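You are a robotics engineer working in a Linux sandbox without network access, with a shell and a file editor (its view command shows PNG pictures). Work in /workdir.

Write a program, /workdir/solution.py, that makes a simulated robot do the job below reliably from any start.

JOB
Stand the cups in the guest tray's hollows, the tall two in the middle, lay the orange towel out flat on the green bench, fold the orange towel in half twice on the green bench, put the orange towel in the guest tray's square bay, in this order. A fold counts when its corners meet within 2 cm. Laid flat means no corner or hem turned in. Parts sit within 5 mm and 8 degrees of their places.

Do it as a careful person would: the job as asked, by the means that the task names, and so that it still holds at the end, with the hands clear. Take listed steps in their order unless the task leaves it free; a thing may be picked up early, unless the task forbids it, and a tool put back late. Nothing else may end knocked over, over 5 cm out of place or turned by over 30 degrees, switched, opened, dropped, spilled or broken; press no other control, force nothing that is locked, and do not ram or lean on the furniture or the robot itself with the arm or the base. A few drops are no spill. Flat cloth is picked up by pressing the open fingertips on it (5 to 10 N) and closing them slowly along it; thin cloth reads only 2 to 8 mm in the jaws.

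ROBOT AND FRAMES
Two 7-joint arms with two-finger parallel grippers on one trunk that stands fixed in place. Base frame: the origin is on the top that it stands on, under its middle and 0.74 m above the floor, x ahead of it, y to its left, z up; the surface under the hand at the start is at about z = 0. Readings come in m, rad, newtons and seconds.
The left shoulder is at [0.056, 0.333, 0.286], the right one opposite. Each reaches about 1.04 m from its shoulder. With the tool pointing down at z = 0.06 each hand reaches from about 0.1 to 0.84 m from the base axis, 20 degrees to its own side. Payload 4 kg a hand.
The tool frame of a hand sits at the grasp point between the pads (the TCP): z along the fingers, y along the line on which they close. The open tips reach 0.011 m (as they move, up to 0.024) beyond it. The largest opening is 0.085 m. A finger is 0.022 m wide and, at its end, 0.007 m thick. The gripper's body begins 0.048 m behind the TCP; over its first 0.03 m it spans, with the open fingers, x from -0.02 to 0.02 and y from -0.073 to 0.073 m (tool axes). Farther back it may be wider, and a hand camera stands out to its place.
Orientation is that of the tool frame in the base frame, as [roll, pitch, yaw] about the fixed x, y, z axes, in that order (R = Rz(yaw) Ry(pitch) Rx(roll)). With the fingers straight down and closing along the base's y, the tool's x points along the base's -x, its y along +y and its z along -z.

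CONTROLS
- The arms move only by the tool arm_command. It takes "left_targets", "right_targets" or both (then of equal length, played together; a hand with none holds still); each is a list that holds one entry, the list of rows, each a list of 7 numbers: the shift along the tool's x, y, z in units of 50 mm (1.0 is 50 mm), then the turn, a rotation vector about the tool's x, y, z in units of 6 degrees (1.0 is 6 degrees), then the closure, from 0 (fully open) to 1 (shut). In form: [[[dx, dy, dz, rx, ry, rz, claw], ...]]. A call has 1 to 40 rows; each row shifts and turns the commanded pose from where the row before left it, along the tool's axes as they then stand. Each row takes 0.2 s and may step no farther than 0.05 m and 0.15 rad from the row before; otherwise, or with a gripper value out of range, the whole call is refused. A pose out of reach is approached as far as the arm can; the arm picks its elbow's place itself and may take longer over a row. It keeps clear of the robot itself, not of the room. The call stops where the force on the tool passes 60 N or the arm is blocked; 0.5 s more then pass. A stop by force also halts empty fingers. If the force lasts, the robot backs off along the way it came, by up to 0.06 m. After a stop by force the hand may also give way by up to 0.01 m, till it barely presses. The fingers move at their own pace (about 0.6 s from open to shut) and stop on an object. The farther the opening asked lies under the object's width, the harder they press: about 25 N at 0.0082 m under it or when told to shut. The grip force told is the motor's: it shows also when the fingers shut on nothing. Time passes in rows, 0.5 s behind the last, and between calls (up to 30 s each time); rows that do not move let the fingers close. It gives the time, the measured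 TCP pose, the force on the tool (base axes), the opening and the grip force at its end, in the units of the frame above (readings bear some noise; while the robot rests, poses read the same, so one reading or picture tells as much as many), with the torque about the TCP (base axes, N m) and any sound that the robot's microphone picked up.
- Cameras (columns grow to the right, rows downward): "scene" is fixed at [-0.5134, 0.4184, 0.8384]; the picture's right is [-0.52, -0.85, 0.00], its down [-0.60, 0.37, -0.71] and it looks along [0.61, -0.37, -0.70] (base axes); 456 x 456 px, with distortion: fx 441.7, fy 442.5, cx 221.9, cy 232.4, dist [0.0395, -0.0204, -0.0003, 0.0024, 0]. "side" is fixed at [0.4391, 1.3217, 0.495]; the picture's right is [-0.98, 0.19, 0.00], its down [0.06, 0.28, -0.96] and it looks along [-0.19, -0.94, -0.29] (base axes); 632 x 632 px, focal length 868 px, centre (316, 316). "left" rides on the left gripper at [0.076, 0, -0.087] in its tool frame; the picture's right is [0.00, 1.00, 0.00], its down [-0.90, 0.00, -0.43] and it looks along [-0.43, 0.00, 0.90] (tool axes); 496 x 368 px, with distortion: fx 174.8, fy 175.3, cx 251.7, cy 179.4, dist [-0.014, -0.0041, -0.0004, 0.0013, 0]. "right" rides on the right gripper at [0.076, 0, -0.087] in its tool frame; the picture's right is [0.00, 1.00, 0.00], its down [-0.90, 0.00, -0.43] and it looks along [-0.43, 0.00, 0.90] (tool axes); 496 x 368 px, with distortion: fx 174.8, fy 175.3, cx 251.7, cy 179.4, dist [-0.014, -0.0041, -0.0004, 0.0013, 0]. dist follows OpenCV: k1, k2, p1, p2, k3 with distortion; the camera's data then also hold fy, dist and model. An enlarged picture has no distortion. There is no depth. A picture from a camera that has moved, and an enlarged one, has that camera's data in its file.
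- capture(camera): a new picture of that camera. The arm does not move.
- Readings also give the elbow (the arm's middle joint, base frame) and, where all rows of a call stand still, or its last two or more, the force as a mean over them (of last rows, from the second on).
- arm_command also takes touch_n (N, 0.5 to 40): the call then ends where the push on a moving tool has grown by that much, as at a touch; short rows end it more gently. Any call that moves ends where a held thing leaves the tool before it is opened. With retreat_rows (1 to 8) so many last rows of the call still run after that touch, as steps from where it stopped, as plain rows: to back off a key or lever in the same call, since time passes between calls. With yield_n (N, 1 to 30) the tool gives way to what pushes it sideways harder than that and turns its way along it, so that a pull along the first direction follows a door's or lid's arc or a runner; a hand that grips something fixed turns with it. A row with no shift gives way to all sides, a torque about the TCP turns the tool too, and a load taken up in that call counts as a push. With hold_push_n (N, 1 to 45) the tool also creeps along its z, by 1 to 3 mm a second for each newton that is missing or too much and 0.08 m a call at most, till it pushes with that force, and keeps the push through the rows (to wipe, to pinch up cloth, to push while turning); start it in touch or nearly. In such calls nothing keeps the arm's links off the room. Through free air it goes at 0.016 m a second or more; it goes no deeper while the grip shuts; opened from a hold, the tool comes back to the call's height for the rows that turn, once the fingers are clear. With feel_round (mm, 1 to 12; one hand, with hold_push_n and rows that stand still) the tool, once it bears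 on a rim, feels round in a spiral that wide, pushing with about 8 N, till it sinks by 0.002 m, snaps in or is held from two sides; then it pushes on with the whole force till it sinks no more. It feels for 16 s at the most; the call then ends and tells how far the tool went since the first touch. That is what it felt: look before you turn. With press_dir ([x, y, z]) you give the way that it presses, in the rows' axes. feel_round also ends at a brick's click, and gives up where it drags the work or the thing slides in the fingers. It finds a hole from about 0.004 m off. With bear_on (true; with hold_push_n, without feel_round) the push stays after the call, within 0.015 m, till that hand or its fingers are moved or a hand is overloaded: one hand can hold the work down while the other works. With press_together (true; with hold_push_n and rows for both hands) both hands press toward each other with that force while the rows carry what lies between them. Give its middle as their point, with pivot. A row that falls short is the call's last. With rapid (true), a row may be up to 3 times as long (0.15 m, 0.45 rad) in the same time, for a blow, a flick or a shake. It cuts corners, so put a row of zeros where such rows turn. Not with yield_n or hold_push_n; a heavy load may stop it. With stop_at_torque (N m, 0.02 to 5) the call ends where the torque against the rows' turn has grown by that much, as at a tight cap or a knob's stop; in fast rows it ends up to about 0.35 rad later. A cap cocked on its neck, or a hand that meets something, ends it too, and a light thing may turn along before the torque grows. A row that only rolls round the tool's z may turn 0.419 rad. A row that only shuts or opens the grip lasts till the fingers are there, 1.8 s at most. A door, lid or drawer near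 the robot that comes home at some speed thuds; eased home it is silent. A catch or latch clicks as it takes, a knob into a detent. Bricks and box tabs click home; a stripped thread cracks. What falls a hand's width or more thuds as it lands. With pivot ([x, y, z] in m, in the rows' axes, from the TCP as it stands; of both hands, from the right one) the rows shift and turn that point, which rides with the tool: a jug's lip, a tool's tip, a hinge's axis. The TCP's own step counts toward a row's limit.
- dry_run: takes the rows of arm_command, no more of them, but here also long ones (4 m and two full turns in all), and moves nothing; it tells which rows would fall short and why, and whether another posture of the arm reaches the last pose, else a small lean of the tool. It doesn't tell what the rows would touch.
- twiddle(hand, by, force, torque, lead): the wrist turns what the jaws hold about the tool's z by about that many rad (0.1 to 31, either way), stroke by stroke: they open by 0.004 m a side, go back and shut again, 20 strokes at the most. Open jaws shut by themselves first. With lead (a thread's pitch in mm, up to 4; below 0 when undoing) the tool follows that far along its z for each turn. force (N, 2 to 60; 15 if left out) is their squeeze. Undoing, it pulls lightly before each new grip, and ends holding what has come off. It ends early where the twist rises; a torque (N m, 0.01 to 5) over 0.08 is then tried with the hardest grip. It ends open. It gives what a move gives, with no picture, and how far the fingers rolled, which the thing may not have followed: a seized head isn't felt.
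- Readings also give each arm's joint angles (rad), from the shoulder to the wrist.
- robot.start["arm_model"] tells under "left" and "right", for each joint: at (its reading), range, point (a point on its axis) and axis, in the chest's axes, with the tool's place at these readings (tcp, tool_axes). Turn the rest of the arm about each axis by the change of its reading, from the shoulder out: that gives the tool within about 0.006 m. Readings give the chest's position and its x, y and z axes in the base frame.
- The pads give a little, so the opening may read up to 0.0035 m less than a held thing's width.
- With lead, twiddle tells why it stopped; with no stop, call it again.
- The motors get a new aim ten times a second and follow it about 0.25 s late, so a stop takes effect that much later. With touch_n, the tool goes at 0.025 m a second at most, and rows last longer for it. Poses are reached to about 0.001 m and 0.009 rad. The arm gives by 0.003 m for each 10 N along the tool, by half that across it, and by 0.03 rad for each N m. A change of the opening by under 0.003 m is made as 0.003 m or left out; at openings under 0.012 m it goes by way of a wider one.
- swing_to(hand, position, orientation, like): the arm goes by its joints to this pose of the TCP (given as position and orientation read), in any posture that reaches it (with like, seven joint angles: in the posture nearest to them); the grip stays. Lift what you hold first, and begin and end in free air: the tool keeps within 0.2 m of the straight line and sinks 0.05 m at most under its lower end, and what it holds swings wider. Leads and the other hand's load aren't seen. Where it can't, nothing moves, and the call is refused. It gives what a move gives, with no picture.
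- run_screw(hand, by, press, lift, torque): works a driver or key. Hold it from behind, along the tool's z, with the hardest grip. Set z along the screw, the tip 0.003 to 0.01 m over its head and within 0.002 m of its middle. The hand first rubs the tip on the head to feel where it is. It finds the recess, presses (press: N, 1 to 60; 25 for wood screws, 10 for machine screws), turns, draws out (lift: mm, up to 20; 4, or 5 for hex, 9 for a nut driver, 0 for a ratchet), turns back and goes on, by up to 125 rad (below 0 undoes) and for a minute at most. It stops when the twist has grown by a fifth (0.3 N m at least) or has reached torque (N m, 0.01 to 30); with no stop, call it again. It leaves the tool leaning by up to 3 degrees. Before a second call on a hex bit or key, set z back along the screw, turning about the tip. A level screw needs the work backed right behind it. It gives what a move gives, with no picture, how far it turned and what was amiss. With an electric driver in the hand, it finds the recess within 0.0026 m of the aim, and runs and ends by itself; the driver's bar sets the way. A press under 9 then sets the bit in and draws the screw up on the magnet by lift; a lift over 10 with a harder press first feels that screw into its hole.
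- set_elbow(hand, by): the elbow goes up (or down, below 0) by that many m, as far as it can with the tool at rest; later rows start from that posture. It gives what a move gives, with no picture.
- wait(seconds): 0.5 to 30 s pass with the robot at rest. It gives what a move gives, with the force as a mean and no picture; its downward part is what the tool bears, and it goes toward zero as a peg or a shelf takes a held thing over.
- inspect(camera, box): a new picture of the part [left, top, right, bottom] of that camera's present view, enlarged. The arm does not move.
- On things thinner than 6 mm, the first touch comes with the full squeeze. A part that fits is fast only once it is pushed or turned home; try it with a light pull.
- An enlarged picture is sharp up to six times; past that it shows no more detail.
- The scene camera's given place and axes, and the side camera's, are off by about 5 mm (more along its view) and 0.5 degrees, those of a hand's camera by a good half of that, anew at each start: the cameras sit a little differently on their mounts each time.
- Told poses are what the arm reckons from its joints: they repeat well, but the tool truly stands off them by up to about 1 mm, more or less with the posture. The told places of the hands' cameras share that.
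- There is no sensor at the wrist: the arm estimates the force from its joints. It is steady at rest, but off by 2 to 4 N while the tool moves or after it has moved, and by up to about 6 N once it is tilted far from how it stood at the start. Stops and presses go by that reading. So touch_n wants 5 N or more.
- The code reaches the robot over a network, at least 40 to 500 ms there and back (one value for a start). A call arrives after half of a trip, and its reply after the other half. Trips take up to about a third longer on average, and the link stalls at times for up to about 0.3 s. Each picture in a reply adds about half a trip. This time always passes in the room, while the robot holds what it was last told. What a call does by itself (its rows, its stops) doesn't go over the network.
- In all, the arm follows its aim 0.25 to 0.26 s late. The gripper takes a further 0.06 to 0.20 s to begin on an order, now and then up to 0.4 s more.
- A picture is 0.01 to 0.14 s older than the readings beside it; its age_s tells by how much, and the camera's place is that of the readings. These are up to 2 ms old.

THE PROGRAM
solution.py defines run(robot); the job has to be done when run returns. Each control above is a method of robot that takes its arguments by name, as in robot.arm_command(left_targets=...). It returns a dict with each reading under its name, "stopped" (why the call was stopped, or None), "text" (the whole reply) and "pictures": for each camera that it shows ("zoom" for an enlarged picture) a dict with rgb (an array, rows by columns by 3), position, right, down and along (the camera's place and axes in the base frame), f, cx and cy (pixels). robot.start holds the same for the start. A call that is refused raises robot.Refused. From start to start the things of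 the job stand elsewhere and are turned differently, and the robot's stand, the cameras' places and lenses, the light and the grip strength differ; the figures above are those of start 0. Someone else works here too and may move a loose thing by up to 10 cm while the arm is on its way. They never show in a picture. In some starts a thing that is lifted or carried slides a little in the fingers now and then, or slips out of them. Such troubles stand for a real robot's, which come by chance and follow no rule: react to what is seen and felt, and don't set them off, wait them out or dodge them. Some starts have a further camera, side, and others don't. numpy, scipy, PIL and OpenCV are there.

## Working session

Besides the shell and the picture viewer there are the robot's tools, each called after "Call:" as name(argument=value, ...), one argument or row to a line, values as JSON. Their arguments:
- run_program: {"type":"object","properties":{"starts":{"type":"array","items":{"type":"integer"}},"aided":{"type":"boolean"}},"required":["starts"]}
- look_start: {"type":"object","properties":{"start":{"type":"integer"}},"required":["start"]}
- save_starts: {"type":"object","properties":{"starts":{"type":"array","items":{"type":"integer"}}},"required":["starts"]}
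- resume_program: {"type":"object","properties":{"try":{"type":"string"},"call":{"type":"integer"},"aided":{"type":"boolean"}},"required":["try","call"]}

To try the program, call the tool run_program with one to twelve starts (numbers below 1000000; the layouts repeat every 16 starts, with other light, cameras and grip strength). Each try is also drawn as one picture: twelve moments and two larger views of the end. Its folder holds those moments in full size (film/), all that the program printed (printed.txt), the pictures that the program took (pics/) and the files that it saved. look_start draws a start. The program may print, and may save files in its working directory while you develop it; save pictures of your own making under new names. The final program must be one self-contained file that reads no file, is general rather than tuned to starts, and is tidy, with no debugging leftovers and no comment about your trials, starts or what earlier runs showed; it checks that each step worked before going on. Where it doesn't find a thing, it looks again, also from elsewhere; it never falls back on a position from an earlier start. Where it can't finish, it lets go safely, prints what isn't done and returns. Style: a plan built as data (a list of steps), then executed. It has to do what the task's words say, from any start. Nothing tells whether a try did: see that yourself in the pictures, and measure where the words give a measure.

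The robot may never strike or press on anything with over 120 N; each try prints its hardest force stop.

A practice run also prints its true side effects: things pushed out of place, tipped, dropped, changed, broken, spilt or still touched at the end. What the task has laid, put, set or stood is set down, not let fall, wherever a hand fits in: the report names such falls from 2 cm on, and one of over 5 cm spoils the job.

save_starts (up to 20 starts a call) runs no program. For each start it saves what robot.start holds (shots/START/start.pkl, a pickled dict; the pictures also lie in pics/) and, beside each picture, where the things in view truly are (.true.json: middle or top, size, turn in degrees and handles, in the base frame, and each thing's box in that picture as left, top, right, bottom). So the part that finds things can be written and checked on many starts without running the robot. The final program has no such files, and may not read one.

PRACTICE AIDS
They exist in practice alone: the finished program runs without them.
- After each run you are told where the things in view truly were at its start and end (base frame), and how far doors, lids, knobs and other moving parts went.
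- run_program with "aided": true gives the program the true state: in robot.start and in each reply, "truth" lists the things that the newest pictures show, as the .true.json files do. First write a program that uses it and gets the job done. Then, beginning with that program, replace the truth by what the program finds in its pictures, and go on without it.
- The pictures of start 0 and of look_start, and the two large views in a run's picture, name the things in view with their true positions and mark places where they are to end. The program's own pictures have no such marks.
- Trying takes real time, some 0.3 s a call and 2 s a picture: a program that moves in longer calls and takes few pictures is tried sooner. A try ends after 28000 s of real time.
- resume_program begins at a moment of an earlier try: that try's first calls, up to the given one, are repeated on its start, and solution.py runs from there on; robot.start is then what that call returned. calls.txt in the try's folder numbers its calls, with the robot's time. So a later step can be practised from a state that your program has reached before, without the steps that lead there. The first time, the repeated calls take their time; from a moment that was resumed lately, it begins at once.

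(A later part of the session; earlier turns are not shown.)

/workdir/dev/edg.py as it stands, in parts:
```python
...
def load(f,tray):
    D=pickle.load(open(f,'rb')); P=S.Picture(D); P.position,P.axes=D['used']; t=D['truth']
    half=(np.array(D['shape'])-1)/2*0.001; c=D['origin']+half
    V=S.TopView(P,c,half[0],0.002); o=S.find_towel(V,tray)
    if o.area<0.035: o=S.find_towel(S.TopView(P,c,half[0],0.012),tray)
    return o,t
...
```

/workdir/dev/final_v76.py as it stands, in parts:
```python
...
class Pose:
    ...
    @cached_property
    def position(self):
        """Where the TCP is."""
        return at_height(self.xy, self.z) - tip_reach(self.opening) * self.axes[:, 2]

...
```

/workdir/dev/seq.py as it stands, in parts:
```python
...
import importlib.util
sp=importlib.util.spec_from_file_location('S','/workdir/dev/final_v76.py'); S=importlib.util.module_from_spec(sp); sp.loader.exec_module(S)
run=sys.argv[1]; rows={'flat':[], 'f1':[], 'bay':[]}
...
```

View /workdir/tmp/flat.png

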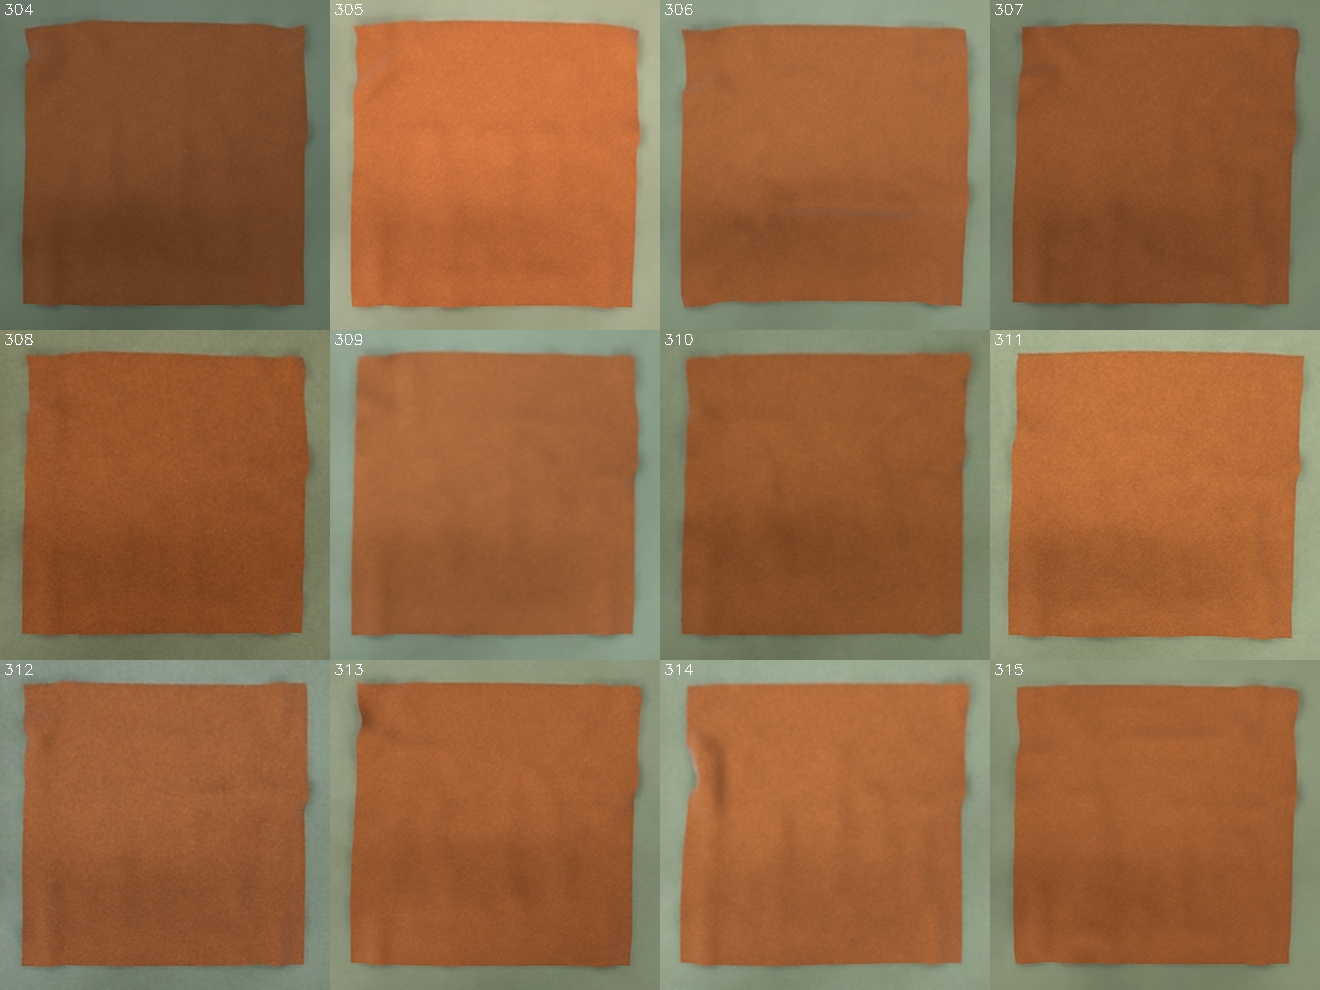

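View /workdir/tmp/f1.png

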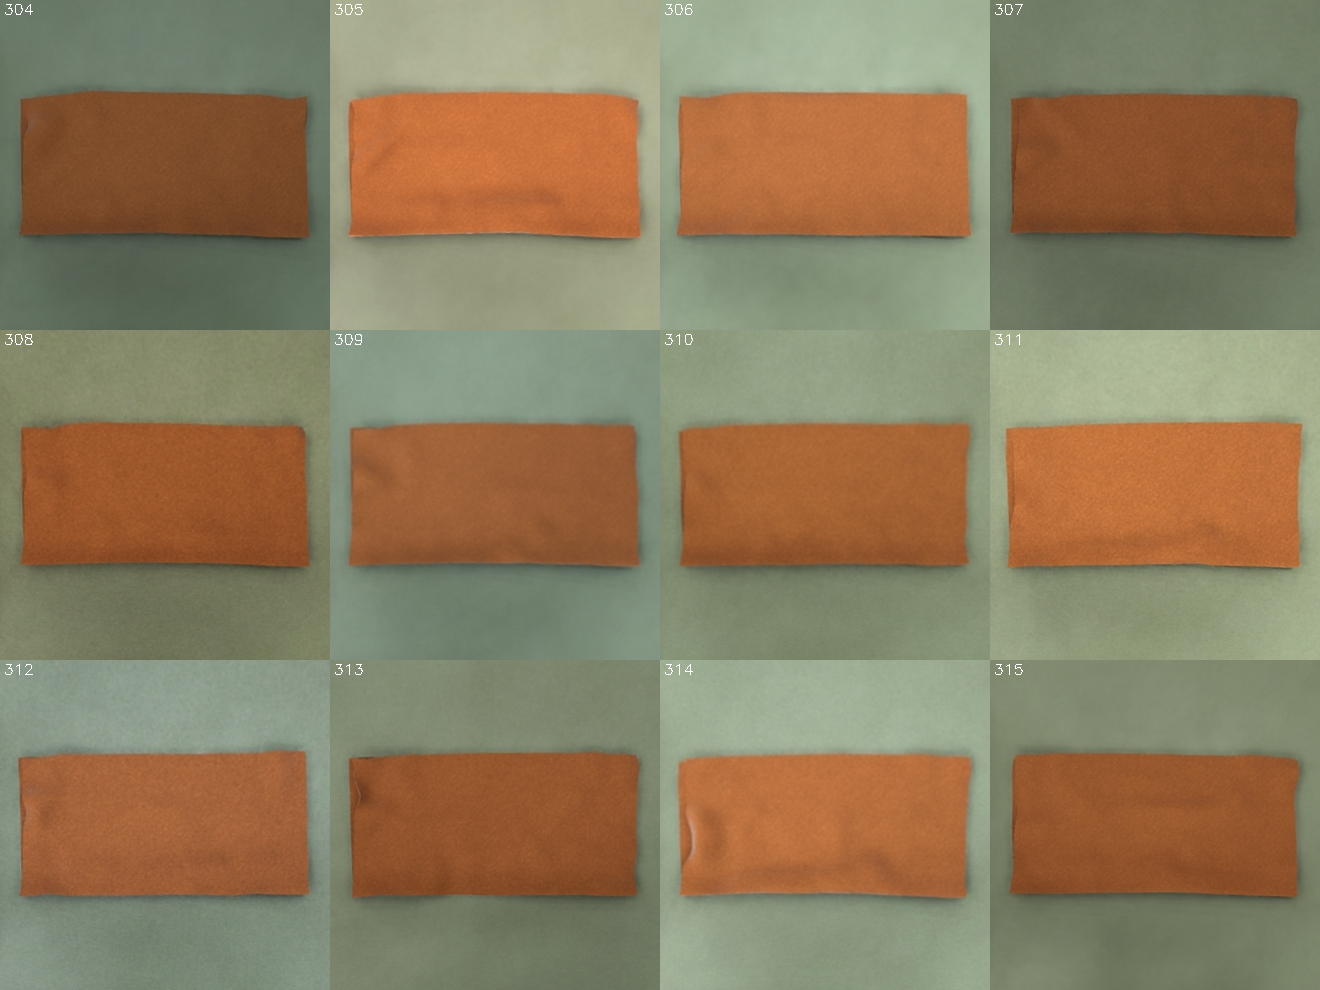

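```bash
cd /workdir; cat > dev/z314.py <<'E'
import sys,glob,json,numpy as np,cv2,importlib.util
sp=importlib.util.spec_from_file_location('S','/workdir/dev/final_v76.py'); S=importlib.util.module_from_spec(sp); sp.loader.exec_module(S)
ims=[]
for n in sorted(glob.glob('runs/076_start314/pics/*_zoom.json')):
    k=int(n.split('/')[-1][:3])
    if 130<=k<=160:
        j=json.load(open(n)); im=cv2.imread(n[:-4]+'png'); print(k,im.shape,np.round(j['position'],3))
        im=cv2.resize(im,(420,int(420*im.shape[0]/im.shape[1])))[:420]; im=np.vstack([im,np.zeros((420-len(im),420,3),np.uint8)]); cv2.putText(im,str(k),(3,14),0,0.5,(255,255,255),1); ims.append(im)
ims=ims[:1]+ims[1:2]+ims[-4:]
cv2.imwrite('tmp/z.png',np.vstack([np.hstack(ims[:3]),np.hstack(ims[3:6])]))
E
python3 dev/z314.py
```

```text
130 (369, 496, 3) [ 0.375 -0.073  0.426]
142 (369, 496, 3) [ 0.374 -0.073  0.426]
144 (369, 496, 3) [ 0.516 -0.248  0.171]
146 (369, 496, 3) [ 0.524 -0.342  0.186]
148 (369, 496, 3) [ 0.578 -0.311  0.186]
150 (369, 496, 3) [ 0.608 -0.258  0.185]
152 (369, 496, 3) [0.515 0.088 0.173]
155 (369, 496, 3) [0.629 0.102 0.17 ]
157 (369, 496, 3) [0.592 0.164 0.173]
159 (369, 496, 3) [0.53  0.202 0.172]
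```

View /workdir/tmp/z.png

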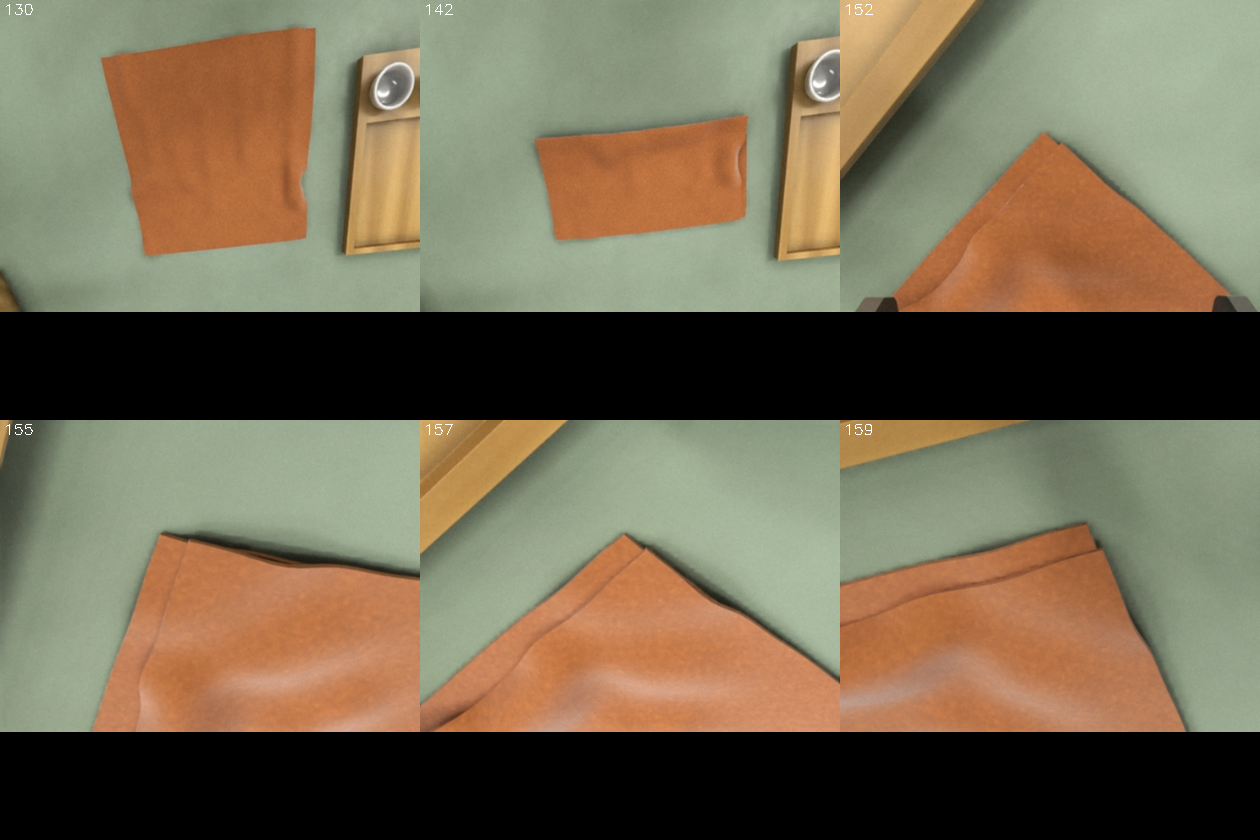

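Call:
run_program(
  starts=[316,317,318,319,320,321,322,323,324,325,326,327],
)

```text
start 316: the program ran to its end; ended at 538 s after 211 calls; force stops 0; side effects: none; picture: runs/077_start316/film.png
truly, at the start (base frame, m): low tasting cup middle [0.135, 0.227, 0.014], turned -33.0 degrees; tall aroma cup middle [0.118, 0.045, 0.025], turned -142.0 degrees; tall aroma cup middle [0.281, 0.07, 0.025], turned -12.0 degrees; low tasting cup middle [0.179, 0.119, 0.014], turned -94.0 degrees; orange towel middle [0.443, -0.153, 0.02], its own corners [[0.441, -0.059, 0.002], [0.41, -0.131, 0.001], [0.374, -0.215, 0.001], [0.563, -0.137, 0.011]], 23% lying open; green bench top [0.345, -0.195, 0.0], turned -90.0 degrees; guest tray's square bay top [0.452, 0.23, 0.006], turned -90.0 degrees; guest tray middle [0.42, 0.23, 0.009], turned -90.0 degrees
truly, at the end (base frame, m): low tasting cup middle [0.326, 0.317, 0.024], turned -27.0 degrees; tall aroma cup middle [0.326, 0.204, 0.035], turned -132.0 degrees; tall aroma cup middle [0.326, 0.257, 0.035], turned -12.0 degrees; low tasting cup middle [0.326, 0.143, 0.024], turned -95.0 degrees; orange towel middle [0.453, 0.228, 0.01], its own corners [[0.52, 0.165, 0.017], [0.52, 0.171, 0.007], [0.523, 0.17, 0.008], [0.519, 0.163, 0.007]], 27% lying open; green bench top [0.345, -0.195, 0.0], turned -90.0 degrees; guest tray's square bay top [0.452, 0.23, 0.006], turned -90.0 degrees; guest tray middle [0.42, 0.23, 0.009], turned -90.0 degrees; folded teal t-shirt middle [0.33, -0.61, 0.031], turned -89.0 degrees; folded teal t-shirt middle [0.34, -0.606, 0.01], turned -91.0 degrees; teal t-shirt middle [0.629, -0.624, 0.032], its own corners (two of the hem, then the upper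 outer ends) [[0.611, -0.685, 0.007], [0.606, -0.625, 0.006], [0.609, -0.542, 0.006], [0.662, -0.693, 0.006]], the middle of its top edge [0.649, -0.57, 0.011], 22% lying open; bamboo basket middle [0.62, -0.63, 0.03], turned -90.0 degrees; red tape gun middle [0.253, 0.552, 0.029], turned 5.0 degrees
truly, parts that move: brown carton right top flap turns from 90 (shut) to 0 (open) degrees: -0 at the start, -0 to -0 on the way, -0 at the end; brown carton back top flap turns from 90 (shut) to 0 (open) degrees: 0 at the start, 0 to 0 on the way, 0 at the end; brown carton right wall turns from 90 (shut) to 0 (open) degrees: 2 at the start, 2 to 2 on the way, 2 at the end; brown carton back wall turns from 90 (shut) to 0 (open) degrees: 178 at the start, 178 to 178 on the way, 178 at the end; brown carton right bottom flap turns from 90 (shut) to 0 (open) degrees: -0 at the start, -0 to -0 on the way, -0 at the end
stand the cups in the tray: the cup is not in the fingers
done

start 317: the program ran to its end; ended at 445 s after 189 calls; force stops 0; side effects: none; picture: runs/077_start317/film.png
truly, at the start (base frame, m): low tasting cup middle [0.24, 0.276, 0.014], turned 13.0 degrees; tall aroma cup middle [0.108, 0.136, 0.025], turned 127.0 degrees; tall aroma cup middle [0.174, 0.03, 0.025], turned 34.0 degrees; low tasting cup middle [0.16, 0.224, 0.014], turned 24.0 degrees; orange towel middle [0.418, -0.179, 0.018], its own corners [[0.454, -0.099, 0.002], [0.402, -0.154, 0.001], [0.318, -0.194, 0.003], [0.532, -0.206, 0.01]], 22% lying open; green bench top [0.345, -0.195, 0.0], turned -90.0 degrees; guest tray's square bay top [0.452, 0.23, 0.006], turned -90.0 degrees; guest tray middle [0.42, 0.23, 0.009], turned -90.0 degrees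; red tape gun middle [0.254, 0.552, 0.029], turned 5.0 degrees; leaflet middle [0.604, 0.775, 0.133], turned -90.0 degrees
truly, at the end (base frame, m): low tasting cup middle [0.328, 0.317, 0.024], turned 13.0 degrees; tall aroma cup middle [0.327, 0.203, 0.035], turned 125.0 degrees; tall aroma cup middle [0.327, 0.257, 0.035], turned 34.0 degrees; low tasting cup middle [0.327, 0.141, 0.024], turned 24.0 degrees; orange towel middle [0.453, 0.229, 0.01], its own corners [[0.524, 0.172, 0.011], [0.516, 0.164, 0.007], [0.517, 0.164, 0.009], [0.513, 0.159, 0.007]], 26% lying open; green bench top [0.345, -0.195, 0.0], turned -90.0 degrees; guest tray's square bay top [0.452, 0.23, 0.006], turned -90.0 degrees; guest tray middle [0.42, 0.23, 0.009], turned -90.0 degrees; folded teal t-shirt middle [0.33, -0.61, 0.031], turned -89.0 degrees; folded teal t-shirt middle [0.34, -0.606, 0.01], turned -91.0 degrees; teal t-shirt middle [0.629, -0.624, 0.032], its own corners (two of the hem, then the upper outer ends) [[0.611, -0.685, 0.007], [0.605, -0.625, 0.006], [0.609, -0.542, 0.006], [0.662, -0.693, 0.006]], the middle of its top edge [0.649, -0.57, 0.011], 22% lying open; bamboo basket middle [0.62, -0.63, 0.03], turned -90.0 degrees; red tape gun middle [0.254, 0.552, 0.029], turned 5.0 degrees
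truly, parts that move: brown carton back bottom flap turns from 90 (shut) to 0 (open) degrees: 0 at the start, 0 to 0 on the way, 0 at the end
done

start 318: the program ran to its end; ended at 424 s after 174 calls; force stops 0; side effects: none; picture: runs/077_start318/film.png
truly, at the start (base frame, m): low tasting cup middle [0.164, 0.329, 0.014], turned 55.0 degrees; tall aroma cup middle [0.222, 0.184, 0.025], turned 141.0 degrees; tall aroma cup middle [0.168, 0.004, 0.025], turned -2.0 degrees; low tasting cup middle [0.08, 0.18, 0.014], turned -170.0 degrees; orange towel middle [0.441, -0.166, 0.018], its own corners [[0.443, -0.073, 0.003], [0.412, -0.14, 0.001], [0.367, -0.224, 0.004], [0.56, -0.156, 0.016]], 24% lying open; green bench top [0.345, -0.195, 0.0], turned -90.0 degrees; guest tray's square bay top [0.452, 0.23, 0.006], turned -90.0 degrees; guest tray middle [0.42, 0.23, 0.009], turned -90.0 degrees; red tape gun middle [0.254, 0.552, 0.029], turned 5.0 degrees
truly, at the end (base frame, m): low tasting cup middle [0.326, 0.318, 0.024], turned 54.0 degrees; tall aroma cup middle [0.325, 0.255, 0.035], turned 140.0 degrees; tall aroma cup middle [0.326, 0.203, 0.035], turned -2.0 degrees; low tasting cup middle [0.326, 0.141, 0.024], turned -179.0 degrees; orange towel middle [0.452, 0.229, 0.01], its own corners [[0.519, 0.167, 0.016], [0.518, 0.171, 0.007], [0.524, 0.167, 0.008], [0.521, 0.165, 0.011]], 26% lying open; green bench top [0.345, -0.195, 0.0], turned -90.0 degrees; guest tray's square bay top [0.452, 0.23, 0.006], turned -90.0 degrees; guest tray middle [0.42, 0.23, 0.009], turned -90.0 degrees; folded teal t-shirt middle [0.33, -0.61, 0.031], turned -89.0 degrees; folded teal t-shirt middle [0.34, -0.606,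 0.01], turned -91.0 degrees; teal t-shirt middle [0.629, -0.624, 0.032], its own corners (two of the hem, then the upper outer ends) [[0.611, -0.685, 0.007], [0.605, -0.625, 0.006], [0.609, -0.542, 0.006], [0.662, -0.693, 0.006]], the middle of its top edge [0.649, -0.57, 0.011], 22% lying open; bamboo basket middle [0.62, -0.63, 0.03], turned -90.0 degrees; red tape gun middle [0.254, 0.552, 0.029], turned 5.0 degrees
truly, parts that move: brown carton right wall turns from 90 (shut) to 0 (open) degrees: 2 at the start, 2 to 2 on the way, 2 at the end; brown carton right bottom flap turns from 90 (shut) to 0 (open) degrees: -0 at the start, -0 to -0 on the way, -0 at the end; brown carton right top flap turns from 90 (shut) to 0 (open) degrees: -0 at the start, -0 to -0 on the way, -0 at the end; brown carton back top flap turns from 90 (shut) to 0 (open) degrees: 0 at the start, 0 to 0 on the way, 0 at the end; brown carton back wall turns from 90 (shut) to 0 (open) degrees: 178 at the start, 178 to 178 on the way, 178 at the end
done

start 319: the program ran to its end; ended at 439 s after 175 calls; force stops 0; side effects: none; picture: runs/077_start319/film.png
truly, at the start (base frame, m): low tasting cup middle [0.245, 0.298, 0.014], turned 175.0 degrees; tall aroma cup middle [0.085, 0.063, 0.025], turned -29.0 degrees; tall aroma cup middle [0.151, 0.117, 0.025], turned -134.0 degrees; low tasting cup middle [0.176, 0.314, 0.014], turned 89.0 degrees; orange towel middle [0.383, -0.254, 0.018], its own corners [[0.402, -0.169, 0.003], [0.361, -0.23, 0.001], [0.295, -0.314, 0.004], [0.503, -0.266, 0.013]], 23% lying open; green bench top [0.345, -0.195, 0.0], turned -90.0 degrees; guest tray's square bay top [0.452, 0.23, 0.006], turned -90.0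 degrees; guest tray middle [0.42, 0.23, 0.009], turned -90.0 degrees; red tape gun middle [0.254, 0.552, 0.029], turned 5.0 degrees
truly, at the end (base frame, m): low tasting cup middle [0.326, 0.141, 0.024], turned 166.0 degrees; tall aroma cup middle [0.326, 0.204, 0.035], turned -29.0 degrees; tall aroma cup middle [0.327, 0.257, 0.035], turned -134.0 degrees; low tasting cup middle [0.327, 0.318, 0.024], turned 89.0 degrees; orange towel middle [0.451, 0.226, 0.01], its own corners [[0.515, 0.162, 0.016], [0.518, 0.166, 0.007], [0.519, 0.164, 0.008], [0.515, 0.157, 0.015]], 27% lying open; green bench top [0.345, -0.195, 0.0], turned -90.0 degrees; guest tray's square bay top [0.452, 0.23, 0.006], turned -90.0 degrees; guest tray middle [0.42, 0.23, 0.009], turned -90.0 degrees; folded teal t-shirt middle [0.33, -0.61, 0.031], turned -89.0 degrees; folded teal t-shirt middle [0.34, -0.606, 0.01], turned -91.0 degrees; teal t-shirt middle [0.629, -0.624, 0.032], its own corners (two of the hem, then the upper outer ends) [[0.611, -0.685, 0.007], [0.605, -0.625, 0.006], [0.609, -0.542, 0.006], [0.662, -0.693, 0.006]], the middle of its top edge [0.649, -0.57, 0.011], 22% lying open; bamboo basket middle [0.62, -0.63, 0.03], turned -90.0 degrees; red tape gun middle [0.254, 0.552, 0.029], turned 5.0 degrees
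truly, parts that move: brown carton right wall turns from 90 (shut) to 0 (open) degrees: 2 at the start, 2 to 2 on the way, 2 at the end; brown carton right bottom flap turns from 90 (shut) to 0 (open) degrees: -0 at the start, -0 to -0 on the way, -0 at the end; brown carton right top flap turns from 90 (shut) to 0 (open) degrees: -0 at the start, -0 to -0 on the way, -0 at the end; brown carton back top flap turns from 90 (shut) to 0 (open) degrees: 0 at the start, 0 to 0 on the way, 0 at the end; brown carton back wall turns from 90 (shut) to 0 (open) degrees: 178 at the start, 178 to 178 on the way, 178 at the end
stand the cups in the tray: the cup is no longer at its place
done

start 320: the program ran to its end; ended at 988 s after 376 calls; force stops 0; side effects: none; picture: runs/077_start320/film.png
truly, at the start (base frame, m): low tasting cup middle [0.213, 0.237, 0.014], turned -147.0 degrees; tall aroma cup middle [0.025, 0.18, 0.025], turned -79.0 degrees; tall aroma cup middle [0.1, 0.132, 0.025], turned 3.0 degrees; low tasting cup middle [0.183, 0.085, 0.014], turned -44.0 degrees; orange towel middle [0.408, -0.195, 0.019], its own corners [[0.423, -0.109, 0.002], [0.378, -0.175, 0.001], [0.329, -0.248, 0.001], [0.531, -0.184, 0.01]], 24% lying open; green bench top [0.345, -0.195, 0.0], turned -90.0 degrees; guest tray's square bay top [0.452, 0.23, 0.006], turned -90.0 degrees; guest tray middle [0.42, 0.23, 0.009], turned -90.0 degrees; red tape gun middle [0.253, 0.552, 0.029], turned 5.0 degrees
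truly, at the end (base frame, m): low tasting cup middle [0.326, 0.318, 0.024], turned -150.0 degrees; tall aroma cup middle [0.321, 0.204, 0.035], turned -51.0 degrees; tall aroma cup middle [0.323, 0.257, 0.035], turned 1.0 degrees; low tasting cup middle [0.318, 0.14, 0.024], turned -75.0 degrees; orange towel middle [0.444, 0.225, 0.011], its own corners [[0.377, 0.161, 0.021], [0.376, 0.161, 0.008], [0.38, 0.164, 0.008], [0.378, 0.166, 0.007]], 25% lying open; green bench top [0.345, -0.195, 0.0], turned -90.0 degrees; guest tray's square bay top [0.447, 0.226, 0.006], turned -92.0 degrees; guest tray middle [0.415, 0.227, 0.009], turned -92.0 degrees; folded teal t-shirt middle [0.33, -0.61, 0.031], turned -89.0 degrees; folded teal t-shirt middle [0.34, -0.606, 0.01], turned -91.0 degrees; teal t-shirt middle [0.629, -0.624, 0.032], its own corners (two of the hem, then the upper outer ends) [[0.611, -0.685, 0.007], [0.606, -0.625, 0.006], [0.609, -0.542, 0.006], [0.662, -0.693, 0.006]], the middle of its top edge [0.649, -0.57, 0.011], 22% lying open; bamboo basket middle [0.62, -0.63, 0.03], turned -90.0 degrees; red tape gun middle [0.253, 0.552, 0.029], turned 5.0 degrees
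truly, parts that move: brown carton right top flap turns from 90 (shut) to 0 (open) degrees: -0 at the start, -0 to -0 on the way, -0 at the end; brown carton back top flap turns from 90 (shut) to 0 (open) degrees: 0 at the start, 0 to 0 on the way, 0 at the end; brown carton right wall turns from 90 (shut) to 0 (open) degrees: 2 at the start, 2 to 2 on the way, 2 at the end; brown carton back wall turns from 90 (shut) to 0 (open) degrees: 178 at the start, 178 to 178 on the way, 178 at the end; brown carton right bottom flap turns from 90 (shut) to 0 (open) degrees: -0 at the start, -0 to -0 on the way, -0 at the end; brown carton back bottom flap turns from 90 (shut) to 0 (open) degrees: 0 at the start, 0 to 0 on the way, 0 at the end
stand the cups in the tray: the cup is not in the fingers
could not bring its corners together in the bay; starting over with the towel
done

start 321: the program ran to its end; ended at 507 s after 200 calls; force stops 0; side effects: none; picture: runs/077_start321/film.png
truly, at the start (base frame, m): low tasting cup middle [0.133, 0.248, 0.014], turned -149.0 degrees; tall aroma cup middle [0.181, -0.034, 0.025], turned 55.0 degrees; tall aroma cup middle [0.242, 0.065, 0.025], turned -85.0 degrees; low tasting cup middle [0.092, 0.129, 0.014], turned 173.0 degrees; orange towel middle [0.336, -0.192, 0.019], its own corners [[0.345, -0.106, 0.002], [0.309, -0.172, 0.001], [0.254, -0.239, 0.002], [0.456, -0.179, 0.016]], 23% lying open; green bench top [0.345, -0.195, 0.0], turned -90.0 degrees; guest tray's square bay top [0.452, 0.23, 0.006], turned -90.0 degrees; guest tray middle [0.42, 0.23, 0.009], turned -90.0 degrees; red tape gun middle [0.254, 0.552, 0.029], turned 5.0 degrees
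truly, at the end (base frame, m): low tasting cup middle [0.326, 0.142, 0.024], turned -142.0 degrees; tall aroma cup middle [0.326, 0.202, 0.035], turned 55.0 degrees; tall aroma cup middle [0.327, 0.256, 0.035], turned -85.0 degrees; low tasting cup middle [0.326, 0.316, 0.024], turned 174.0 degrees; orange towel middle [0.451, 0.227, 0.01], its own corners [[0.514, 0.161, 0.015], [0.516, 0.166, 0.007], [0.518, 0.162, 0.008], [0.516, 0.16, 0.01]], 26% lying open; green bench top [0.345, -0.195, 0.0], turned -90.0 degrees; guest tray's square bay top [0.452, 0.23, 0.006], turned -90.0 degrees; guest tray middle [0.42, 0.23, 0.009], turned -90.0 degrees; folded teal t-shirt middle [0.33, -0.61, 0.031], turned -89.0 degrees; folded teal t-shirt middle [0.34, -0.606, 0.01], turned -91.0 degrees; teal t-shirt middle [0.629, -0.624, 0.032], its own corners (two of the hem, then the upper outer ends) [[0.611, -0.685, 0.007], [0.605, -0.625, 0.006], [0.609, -0.542, 0.006], [0.662, -0.693, 0.006]], the middle of its top edge [0.649, -0.57, 0.011], 22% lying open; bamboo basket middle [0.62, -0.63, 0.03], turned -90.0 degrees; red tape gun middle [0.254, 0.552, 0.029], turned 5.0 degrees
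truly, parts that move: brown carton right top flap turns from 90 (shut) to 0 (open) degrees: -0 at the start, -0 to -0 on the way, -0 at the end; brown carton back top flap turns from 90 (shut) to 0 (open) degrees: 0 at the start, 0 to 0 on the way, 0 at the end; brown carton right wall turns from 90 (shut) to 0 (open) degrees: 2 at the start, 2 to 2 on the way, 2 at the end; brown carton back wall turns from 90 (shut) to 0 (open) degrees: 178 at the start, 178 to 178 on the way, 178 at the end; brown carton right bottom flap turns from 90 (shut) to 0 (open) degrees: -0 at the start, -0 to -0 on the way, -0 at the end; brown carton back bottom flap turns from 90 (shut) to 0 (open) degrees: 0 at the start, 0 to 0 on the way, 0 at the end
stand the cups in the tray: the cup is not in the fingers
done

start 322: the program ran to its end; ended at 537 s after 221 calls; force stops 0; side effects: none; picture: runs/077_start322/film.png
truly, at the start (base frame, m): low tasting cup middle [0.198, 0.125, 0.014], turned -149.0 degrees; tall aroma cup middle [0.091, 0.174, 0.025], turned 32.0 degrees; tall aroma cup middle [0.287, 0.072, 0.025], turned 93.0 degrees; low tasting cup middle [0.203, 0.282, 0.014], turned 76.0 degrees; orange towel middle [0.385, -0.156, 0.018], its own corners [[0.338, -0.055, 0.001], [0.353, -0.145, 0.001], [0.358, -0.294, 0.002], [0.469, -0.095, 0.021]], 23% lying open; green bench top [0.345, -0.195, 0.0], turned -90.0 degrees; guest tray's square bay top [0.452, 0.23, 0.006], turned -90.0 degrees; guest tray middle [0.42, 0.23, 0.009], turned -90.0 degrees; red tape gun middle [0.253, 0.552, 0.029], turned 5.0 degrees
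truly, at the end (base frame, m): low tasting cup middle [0.325, 0.142, 0.024], turned -150.0 degrees; tall aroma cup middle [0.326, 0.203, 0.035], turned 32.0 degrees; tall aroma cup middle [0.326, 0.257, 0.035], turned 93.0 degrees; low tasting cup middle [0.327, 0.318, 0.024], turned 76.0 degrees; orange towel middle [0.453, 0.231, 0.011], its own corners [[0.518, 0.159, 0.011], [0.52, 0.171, 0.012], [0.51, 0.168, 0.007], [0.52, 0.175, 0.016]], 27% lying open; green bench top [0.345, -0.195, 0.0], turned -90.0 degrees; guest tray's square bay top [0.452, 0.23, 0.006], turned -90.0 degrees; guest tray middle [0.42, 0.23, 0.009], turned -90.0 degrees; folded teal t-shirt middle [0.33, -0.61, 0.031], turned -89.0 degrees; folded teal t-shirt middle [0.34, -0.606, 0.01], turned -91.0 degrees; teal t-shirt middle [0.629, -0.624, 0.032], its own corners (two of the hem, then the upper outer ends) [[0.611, -0.685, 0.007], [0.606, -0.625, 0.006], [0.609, -0.542, 0.006], [0.662, -0.693, 0.006]], the middle of its top edge [0.649, -0.57, 0.011], 22% lying open; bamboo basket middle [0.62, -0.63, 0.03], turned -90.0 degrees; red tape gun middle [0.253, 0.552, 0.029], turned 5.0 degrees
truly, parts that move: brown carton right top flap turns from 90 (shut) to 0 (open) degrees: -0 at the start, -0 to -0 on the way, -0 at the end; brown carton back top flap turns from 90 (shut) to 0 (open) degrees: 0 at the start, 0 to 0 on the way, 0 at the end; brown carton right wall turns from 90 (shut) to 0 (open) degrees: 2 at the start, 2 to 2 on the way, 2 at the end; brown carton back wall turns from 90 (shut) to 0 (open) degrees: 178 at the start, 178 to 178 on the way, 178 at the end; brown carton right bottom flap turns from 90 (shut) to 0 (open) degrees: -0 at the start, -0 to -0 on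 the way, -0 at the end
done

start 323: the program ran to its end; ended at 468 s after 179 calls; force stops 0; side effects: none; picture: runs/077_start323/film.png
truly, at the start (base frame, m): low tasting cup middle [0.157, 0.306, 0.014], turned 104.0 degrees; tall aroma cup middle [0.23, 0.165, 0.025], turned 24.0 degrees; tall aroma cup middle [0.235, 0.059, 0.025], turned -28.0 degrees; low tasting cup middle [0.072, 0.091, 0.014], turned -93.0 degrees; orange towel middle [0.428, -0.257, 0.017], its own corners [[0.43, -0.169, 0.003], [0.401, -0.239, 0.001], [0.343, -0.33, 0.004], [0.536, -0.221, 0.013]], 25% lying open; green bench top [0.345, -0.195, 0.0], turned -90.0 degrees; guest tray's square bay top [0.452, 0.23, 0.006], turned -90.0 degrees; guest tray middle [0.42, 0.23, 0.009], turned -90.0 degrees; red tape gun middle [0.254, 0.552, 0.029], turned 5.0 degrees
truly, at the end (base frame, m): low tasting cup middle [0.326, 0.319, 0.024], turned 104.0 degrees; tall aroma cup middle [0.326, 0.258, 0.035], turned 23.0 degrees; tall aroma cup middle [0.325, 0.202, 0.035], turned -28.0 degrees; low tasting cup middle [0.326, 0.142, 0.024], turned -93.0 degrees; orange towel middle [0.454, 0.227, 0.01], its own corners [[0.517, 0.163, 0.017], [0.518, 0.167, 0.007], [0.523, 0.164, 0.008], [0.517, 0.16, 0.011]], 26% lying open; green bench top [0.345, -0.195, 0.0], turned -90.0 degrees; guest tray's square bay top [0.452, 0.23, 0.006], turned -90.0 degrees; guest tray middle [0.42, 0.23, 0.009], turned -90.0 degrees; folded teal t-shirt middle [0.33, -0.61, 0.031], turned -89.0 degrees; folded teal t-shirt middle [0.34, -0.606, 0.01], turned -91.0 degrees; teal t-shirt middle [0.629, -0.624, 0.032], its own corners (two of the hem, then the upper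 outer ends) [[0.611, -0.685, 0.007], [0.605, -0.625, 0.006], [0.609, -0.542, 0.006], [0.662, -0.693, 0.006]], the middle of its top edge [0.649, -0.57, 0.011], 22% lying open; bamboo basket middle [0.62, -0.63, 0.03], turned -90.0 degrees; red tape gun middle [0.254, 0.552, 0.029], turned 5.0 degrees
truly, parts that move: brown carton back top flap turns from 90 (shut) to 0 (open) degrees: 0 at the start, 0 to 0 on the way, 0 at the end; brown carton back wall turns from 90 (shut) to 0 (open) degrees: 178 at the start, 178 to 178 on the way, 178 at the end; brown carton back bottom flap turns from 90 (shut) to 0 (open) degrees: 0 at the start, 0 to 0 on the way, 0 at the end
done

start 324: the program ran to its end; ended at 478 s after 196 calls; force stops 0; side effects: none; picture: runs/077_start324/film.png
truly, at the start (base frame, m): low tasting cup middle [0.155, 0.342, 0.014], turned 88.0 degrees; tall aroma cup middle [0.181, 0.006, 0.025], turned 109.0 degrees; tall aroma cup middle [0.198, 0.269, 0.025], turned -162.0 degrees; low tasting cup middle [0.084, 0.056, 0.014], turned 172.0 degrees; orange towel middle [0.407, -0.25, 0.018], its own corners [[0.402, -0.143, 0.001], [0.374, -0.229, 0.001], [0.336, -0.345, 0.019], [0.503, -0.209, 0.019]], 24% lying open; green bench top [0.345, -0.195, 0.0], turned -90.0 degrees; guest tray's square bay top [0.452, 0.23, 0.006], turned -90.0 degrees; guest tray middle [0.42, 0.23, 0.009], turned -90.0 degrees; red tape gun middle [0.253, 0.552, 0.029], turned 5.0 degrees
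truly, at the end (base frame, m): low tasting cup middle [0.325, 0.319, 0.024], turned 99.0 degrees; tall aroma cup middle [0.325, 0.203, 0.035], turned 109.0 degrees; tall aroma cup middle [0.326, 0.256, 0.035], turned -162.0 degrees; low tasting cup middle [0.326, 0.142, 0.024], turned 168.0 degrees; orange towel middle [0.453, 0.23, 0.01], its own corners [[0.522, 0.168, 0.019], [0.521, 0.175, 0.007], [0.525, 0.171, 0.008], [0.522, 0.165, 0.009]], 26% lying open; green bench top [0.345, -0.195, 0.0], turned -90.0 degrees; guest tray's square bay top [0.452, 0.23, 0.006], turned -90.0 degrees; guest tray middle [0.42, 0.23, 0.009], turned -90.0 degrees; folded teal t-shirt middle [0.33, -0.61, 0.031], turned -89.0 degrees; folded teal t-shirt middle [0.34, -0.606, 0.01], turned -91.0 degrees; teal t-shirt middle [0.629, -0.624, 0.032], its own corners (two of the hem, then the upper outer ends) [[0.611, -0.685, 0.007], [0.606, -0.625, 0.006], [0.609, -0.542, 0.006], [0.662, -0.693, 0.006]], the middle of its top edge [0.649, -0.57, 0.011], 22% lying open; bamboo basket middle [0.62, -0.63, 0.03], turned -90.0 degrees; red tape gun middle [0.253, 0.552, 0.029], turned 5.0 degrees
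truly, parts that move: brown carton right bottom flap turns from 90 (shut) to 0 (open) degrees: -0 at the start, -0 to -0 on the way, -0 at the end; brown carton right wall turns from 90 (shut) to 0 (open) degrees: 2 at the start, 2 to 2 on the way, 2 at the end; brown carton right top flap turns from 90 (shut) to 0 (open) degrees: -0 at the start, -0 to -0 on the way, -0 at the end; brown carton back bottom flap turns from 90 (shut) to 0 (open) degrees: 0 at the start, 0 to 0 on the way, 0 at the end; brown carton back top flap turns from 90 (shut) to 0 (open) degrees: 0 at the start, 0 to 0 on the way, 0 at the end; brown carton back wall turns from 90 (shut) to 0 (open) degrees: 178 at the start, 178 to 178 on the way, 178 at the end
done

start 325: the program ran to its end; ended at 473 s after 190 calls; force stops 0; side effects: none; picture: runs/077_start325/film.png
truly, at the start (base frame, m): low tasting cup middle [0.167, 0.231, 0.014], turned -67.0 degrees; tall aroma cup middle [0.241, 0.295, 0.025], turned -156.0 degrees; tall aroma cup middle [0.087, 0.063, 0.025], turned 104.0 degrees; low tasting cup middle [0.18, 0.015, 0.014], turned -177.0 degrees; orange towel middle [0.436, -0.2, 0.017], its own corners [[0.408, -0.12, 0.002], [0.406, -0.193, 0.001], [0.377, -0.263, 0.002], [0.547, -0.145, 0.017]], 24% lying open; green bench top [0.345, -0.195, 0.0], turned -90.0 degrees; guest tray's square bay top [0.452, 0.23, 0.006], turned -90.0 degrees; guest tray middle [0.42, 0.23, 0.009], turned -90.0 degrees; red tape gun middle [0.253, 0.552, 0.029], turned 5.0 degrees; leaflet middle [0.603, 0.775, 0.133], turned -90.0 degrees
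truly, at the end (base frame, m): low tasting cup middle [0.326, 0.319, 0.024], turned -76.0 degrees; tall aroma cup middle [0.325, 0.257, 0.035], turned -156.0 degrees; tall aroma cup middle [0.326, 0.204, 0.035], turned 104.0 degrees; low tasting cup middle [0.326, 0.143, 0.024], turned -161.0 degrees; orange towel middle [0.451, 0.228, 0.01], its own corners [[0.516, 0.164, 0.018], [0.516, 0.169, 0.007], [0.523, 0.166, 0.008], [0.516, 0.161, 0.009]], 26% lying open; green bench top [0.345, -0.195, 0.0], turned -90.0 degrees; guest tray's square bay top [0.452, 0.23, 0.006], turned -90.0 degrees; guest tray middle [0.42, 0.23, 0.009], turned -90.0 degrees; folded teal t-shirt middle [0.33, -0.61, 0.031], turned -89.0 degrees; folded teal t-shirt middle [0.34, -0.606, 0.01], turned -91.0 degrees; teal t-shirt middle [0.629, -0.624, 0.032], its own corners (two of the hem, then the upper outer ends) [[0.611, -0.685, 0.007], [0.606, -0.625, 0.006], [0.609, -0.542, 0.006], [0.662, -0.693, 0.006]], the middle of its top edge [0.649, -0.57, 0.011], 22% lying open; bamboo basket middle [0.62, -0.63, 0.03], turned -90.0 degrees; red tape gun middle [0.253, 0.552, 0.029], turned 5.0 degrees
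truly, parts that move: brown carton back top flap turns from 90 (shut) to 0 (open) degrees: 0 at the start, 0 to 0 on the way, 0 at the end
stand the cups in the tray: the cup is not in the fingers
done

start 326: the program ran to its end; ended at 424 s after 177 calls; force stops 0; side effects: none; picture: runs/077_start326/film.png
truly, at the start (base frame, m): low tasting cup middle [0.107, -0.014, 0.014], turned 161.0 degrees; tall aroma cup middle [0.185, 0.227, 0.025], turned 178.0 degrees; tall aroma cup middle [0.198, 0.13, 0.025], turned 159.0 degrees; low tasting cup middle [0.073, 0.232, 0.014], turned -43.0 degrees; orange towel middle [0.369, -0.172, 0.018], its own corners [[0.338, -0.09, 0.007], [0.342, -0.167, 0.001], [0.315, -0.268, 0.002], [0.453, -0.103, 0.011]], 24% lying open; green bench top [0.295, -0.195, 0.0], turned -90.0 degrees; guest tray's square bay top [0.402, 0.23, 0.006], turned -90.0 degrees; guest tray middle [0.37, 0.23, 0.009], turned -90.0 degrees
truly, at the end (base frame, m): low tasting cup middle [0.277, 0.318, 0.024], turned 161.0 degrees; tall aroma cup middle [0.275, 0.256, 0.035], turned 168.0 degrees; tall aroma cup middle [0.276, 0.203, 0.035], turned 159.0 degrees; low tasting cup middle [0.276, 0.142, 0.024], turned -7.0 degrees; orange towel middle [0.403, 0.228, 0.01], its own corners [[0.466, 0.163, 0.016], [0.466, 0.167, 0.007], [0.469, 0.164, 0.008], [0.468, 0.16, 0.01]], 26% lying open; green bench top [0.295, -0.195, 0.0], turned -90.0 degrees; guest tray's square bay top [0.402, 0.23, 0.006], turned -90.0 degrees; guest tray middle [0.37, 0.23, 0.009], turned -90.0 degrees; folded teal t-shirt middle [0.28, -0.61, 0.031], turned -89.0 degrees; folded teal t-shirt middle [0.29, -0.606, 0.01],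 turned -91.0 degrees; teal t-shirt middle [0.579, -0.624, 0.032], its own corners (two of the hem, then the upper outer ends) [[0.561, -0.685, 0.007], [0.556, -0.625, 0.006], [0.559, -0.542, 0.006], [0.612, -0.693, 0.006]], the middle of its top edge [0.599, -0.57, 0.011], 22% lying open; bamboo basket middle [0.57, -0.63, 0.03], turned -90.0 degrees; red tape gun middle [0.203, 0.552, 0.029], turned 5.0 degrees
truly, parts that move: brown carton right top flap turns from 90 (shut) to 0 (open) degrees: -0 at the start, -0 to -0 on the way, -0 at the end; brown carton back top flap turns from 90 (shut) to 0 (open) degrees: 0 at the start, 0 to 0 on the way, 0 at the end; brown carton right wall turns from 90 (shut) to 0 (open) degrees: 2 at the start, 2 to 2 on the way, 2 at the end; brown carton back wall turns from 90 (shut) to 0 (open) degrees: 178 at the start, 178 to 178 on the way, 178 at the end
done

start 327: the program ran to its end; ended at 512 s after 178 calls; force stops 0; side effects: none; picture: runs/077_start327/film.png
truly, at the start (base frame, m): low tasting cup middle [0.118, 0.148, 0.014], turned 64.0 degrees; tall aroma cup middle [0.139, 0.065, 0.025], turned -74.0 degrees; tall aroma cup middle [0.193, 0.358, 0.025], turned 88.0 degrees; low tasting cup middle [0.233, 0.195, 0.014], turned 130.0 degrees; orange towel middle [0.408, -0.29, 0.015], its own corners [[0.433, -0.204, 0.003], [0.386, -0.269, 0.001], [0.307, -0.343, 0.002], [0.514, -0.266, 0.001]], 25% lying open; green bench top [0.345, -0.195, 0.0], turned -90.0 degrees; guest tray's square bay top [0.452, 0.23, 0.006], turned -90.0 degrees; guest tray middle [0.42, 0.23, 0.009], turned -90.0 degrees; red tape gun middle [0.254, 0.552, 0.029], turned 5.0 degrees
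truly, at the end (base frame, m): low tasting cup middle [0.327, 0.141, 0.024], turned 64.0 degrees; tall aroma cup middle [0.326, 0.203, 0.035], turned -74.0 degrees; tall aroma cup middle [0.326, 0.256, 0.035], turned 88.0 degrees; low tasting cup middle [0.326, 0.317, 0.024], turned 129.0 degrees; orange towel middle [0.454, 0.228, 0.01], its own corners [[0.519, 0.163, 0.016], [0.514, 0.166, 0.007], [0.52, 0.164, 0.009], [0.519, 0.163, 0.01]], 26% lying open; green bench top [0.345, -0.195, 0.0], turned -90.0 degrees; guest tray's square bay top [0.452, 0.23, 0.006], turned -90.0 degrees; guest tray middle [0.42, 0.23, 0.009], turned -90.0 degrees; folded teal t-shirt middle [0.33, -0.61, 0.031], turned -89.0 degrees; folded teal t-shirt middle [0.34, -0.606, 0.01], turned -91.0 degrees; teal t-shirt middle [0.629, -0.624, 0.032], its own corners (two of the hem, then the upper outer ends) [[0.611, -0.685, 0.007], [0.605, -0.625, 0.006], [0.609, -0.542, 0.006], [0.662, -0.693, 0.006]], the middle of its top edge [0.649, -0.57, 0.011], 22% lying open; bamboo basket middle [0.62, -0.63, 0.03], turned -90.0 degrees; red tape gun middle [0.254, 0.552, 0.029], turned 5.0 degrees
truly, parts that move: brown carton right wall turns from 90 (shut) to 0 (open) degrees: 2 at the start, 2 to 2 on the way, 2 at the end; brown carton right bottom flap turns from 90 (shut) to 0 (open) degrees: -0 at the start, -0 to -0 on the way, -0 at the end; brown carton right top flap turns from 90 (shut) to 0 (open) degrees: -0 at the start, -0 to -0 on the way, -0 at the end; brown carton back top flap turns from 90 (shut) to 0 (open) degrees: 0 at the start, 0 to 0 on the way, 0 at the end; brown carton back wall turns from 90 (shut) to 0 (open) degrees: 178 at the start, 178 to 178 on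 the way, 178 at the end
done
```

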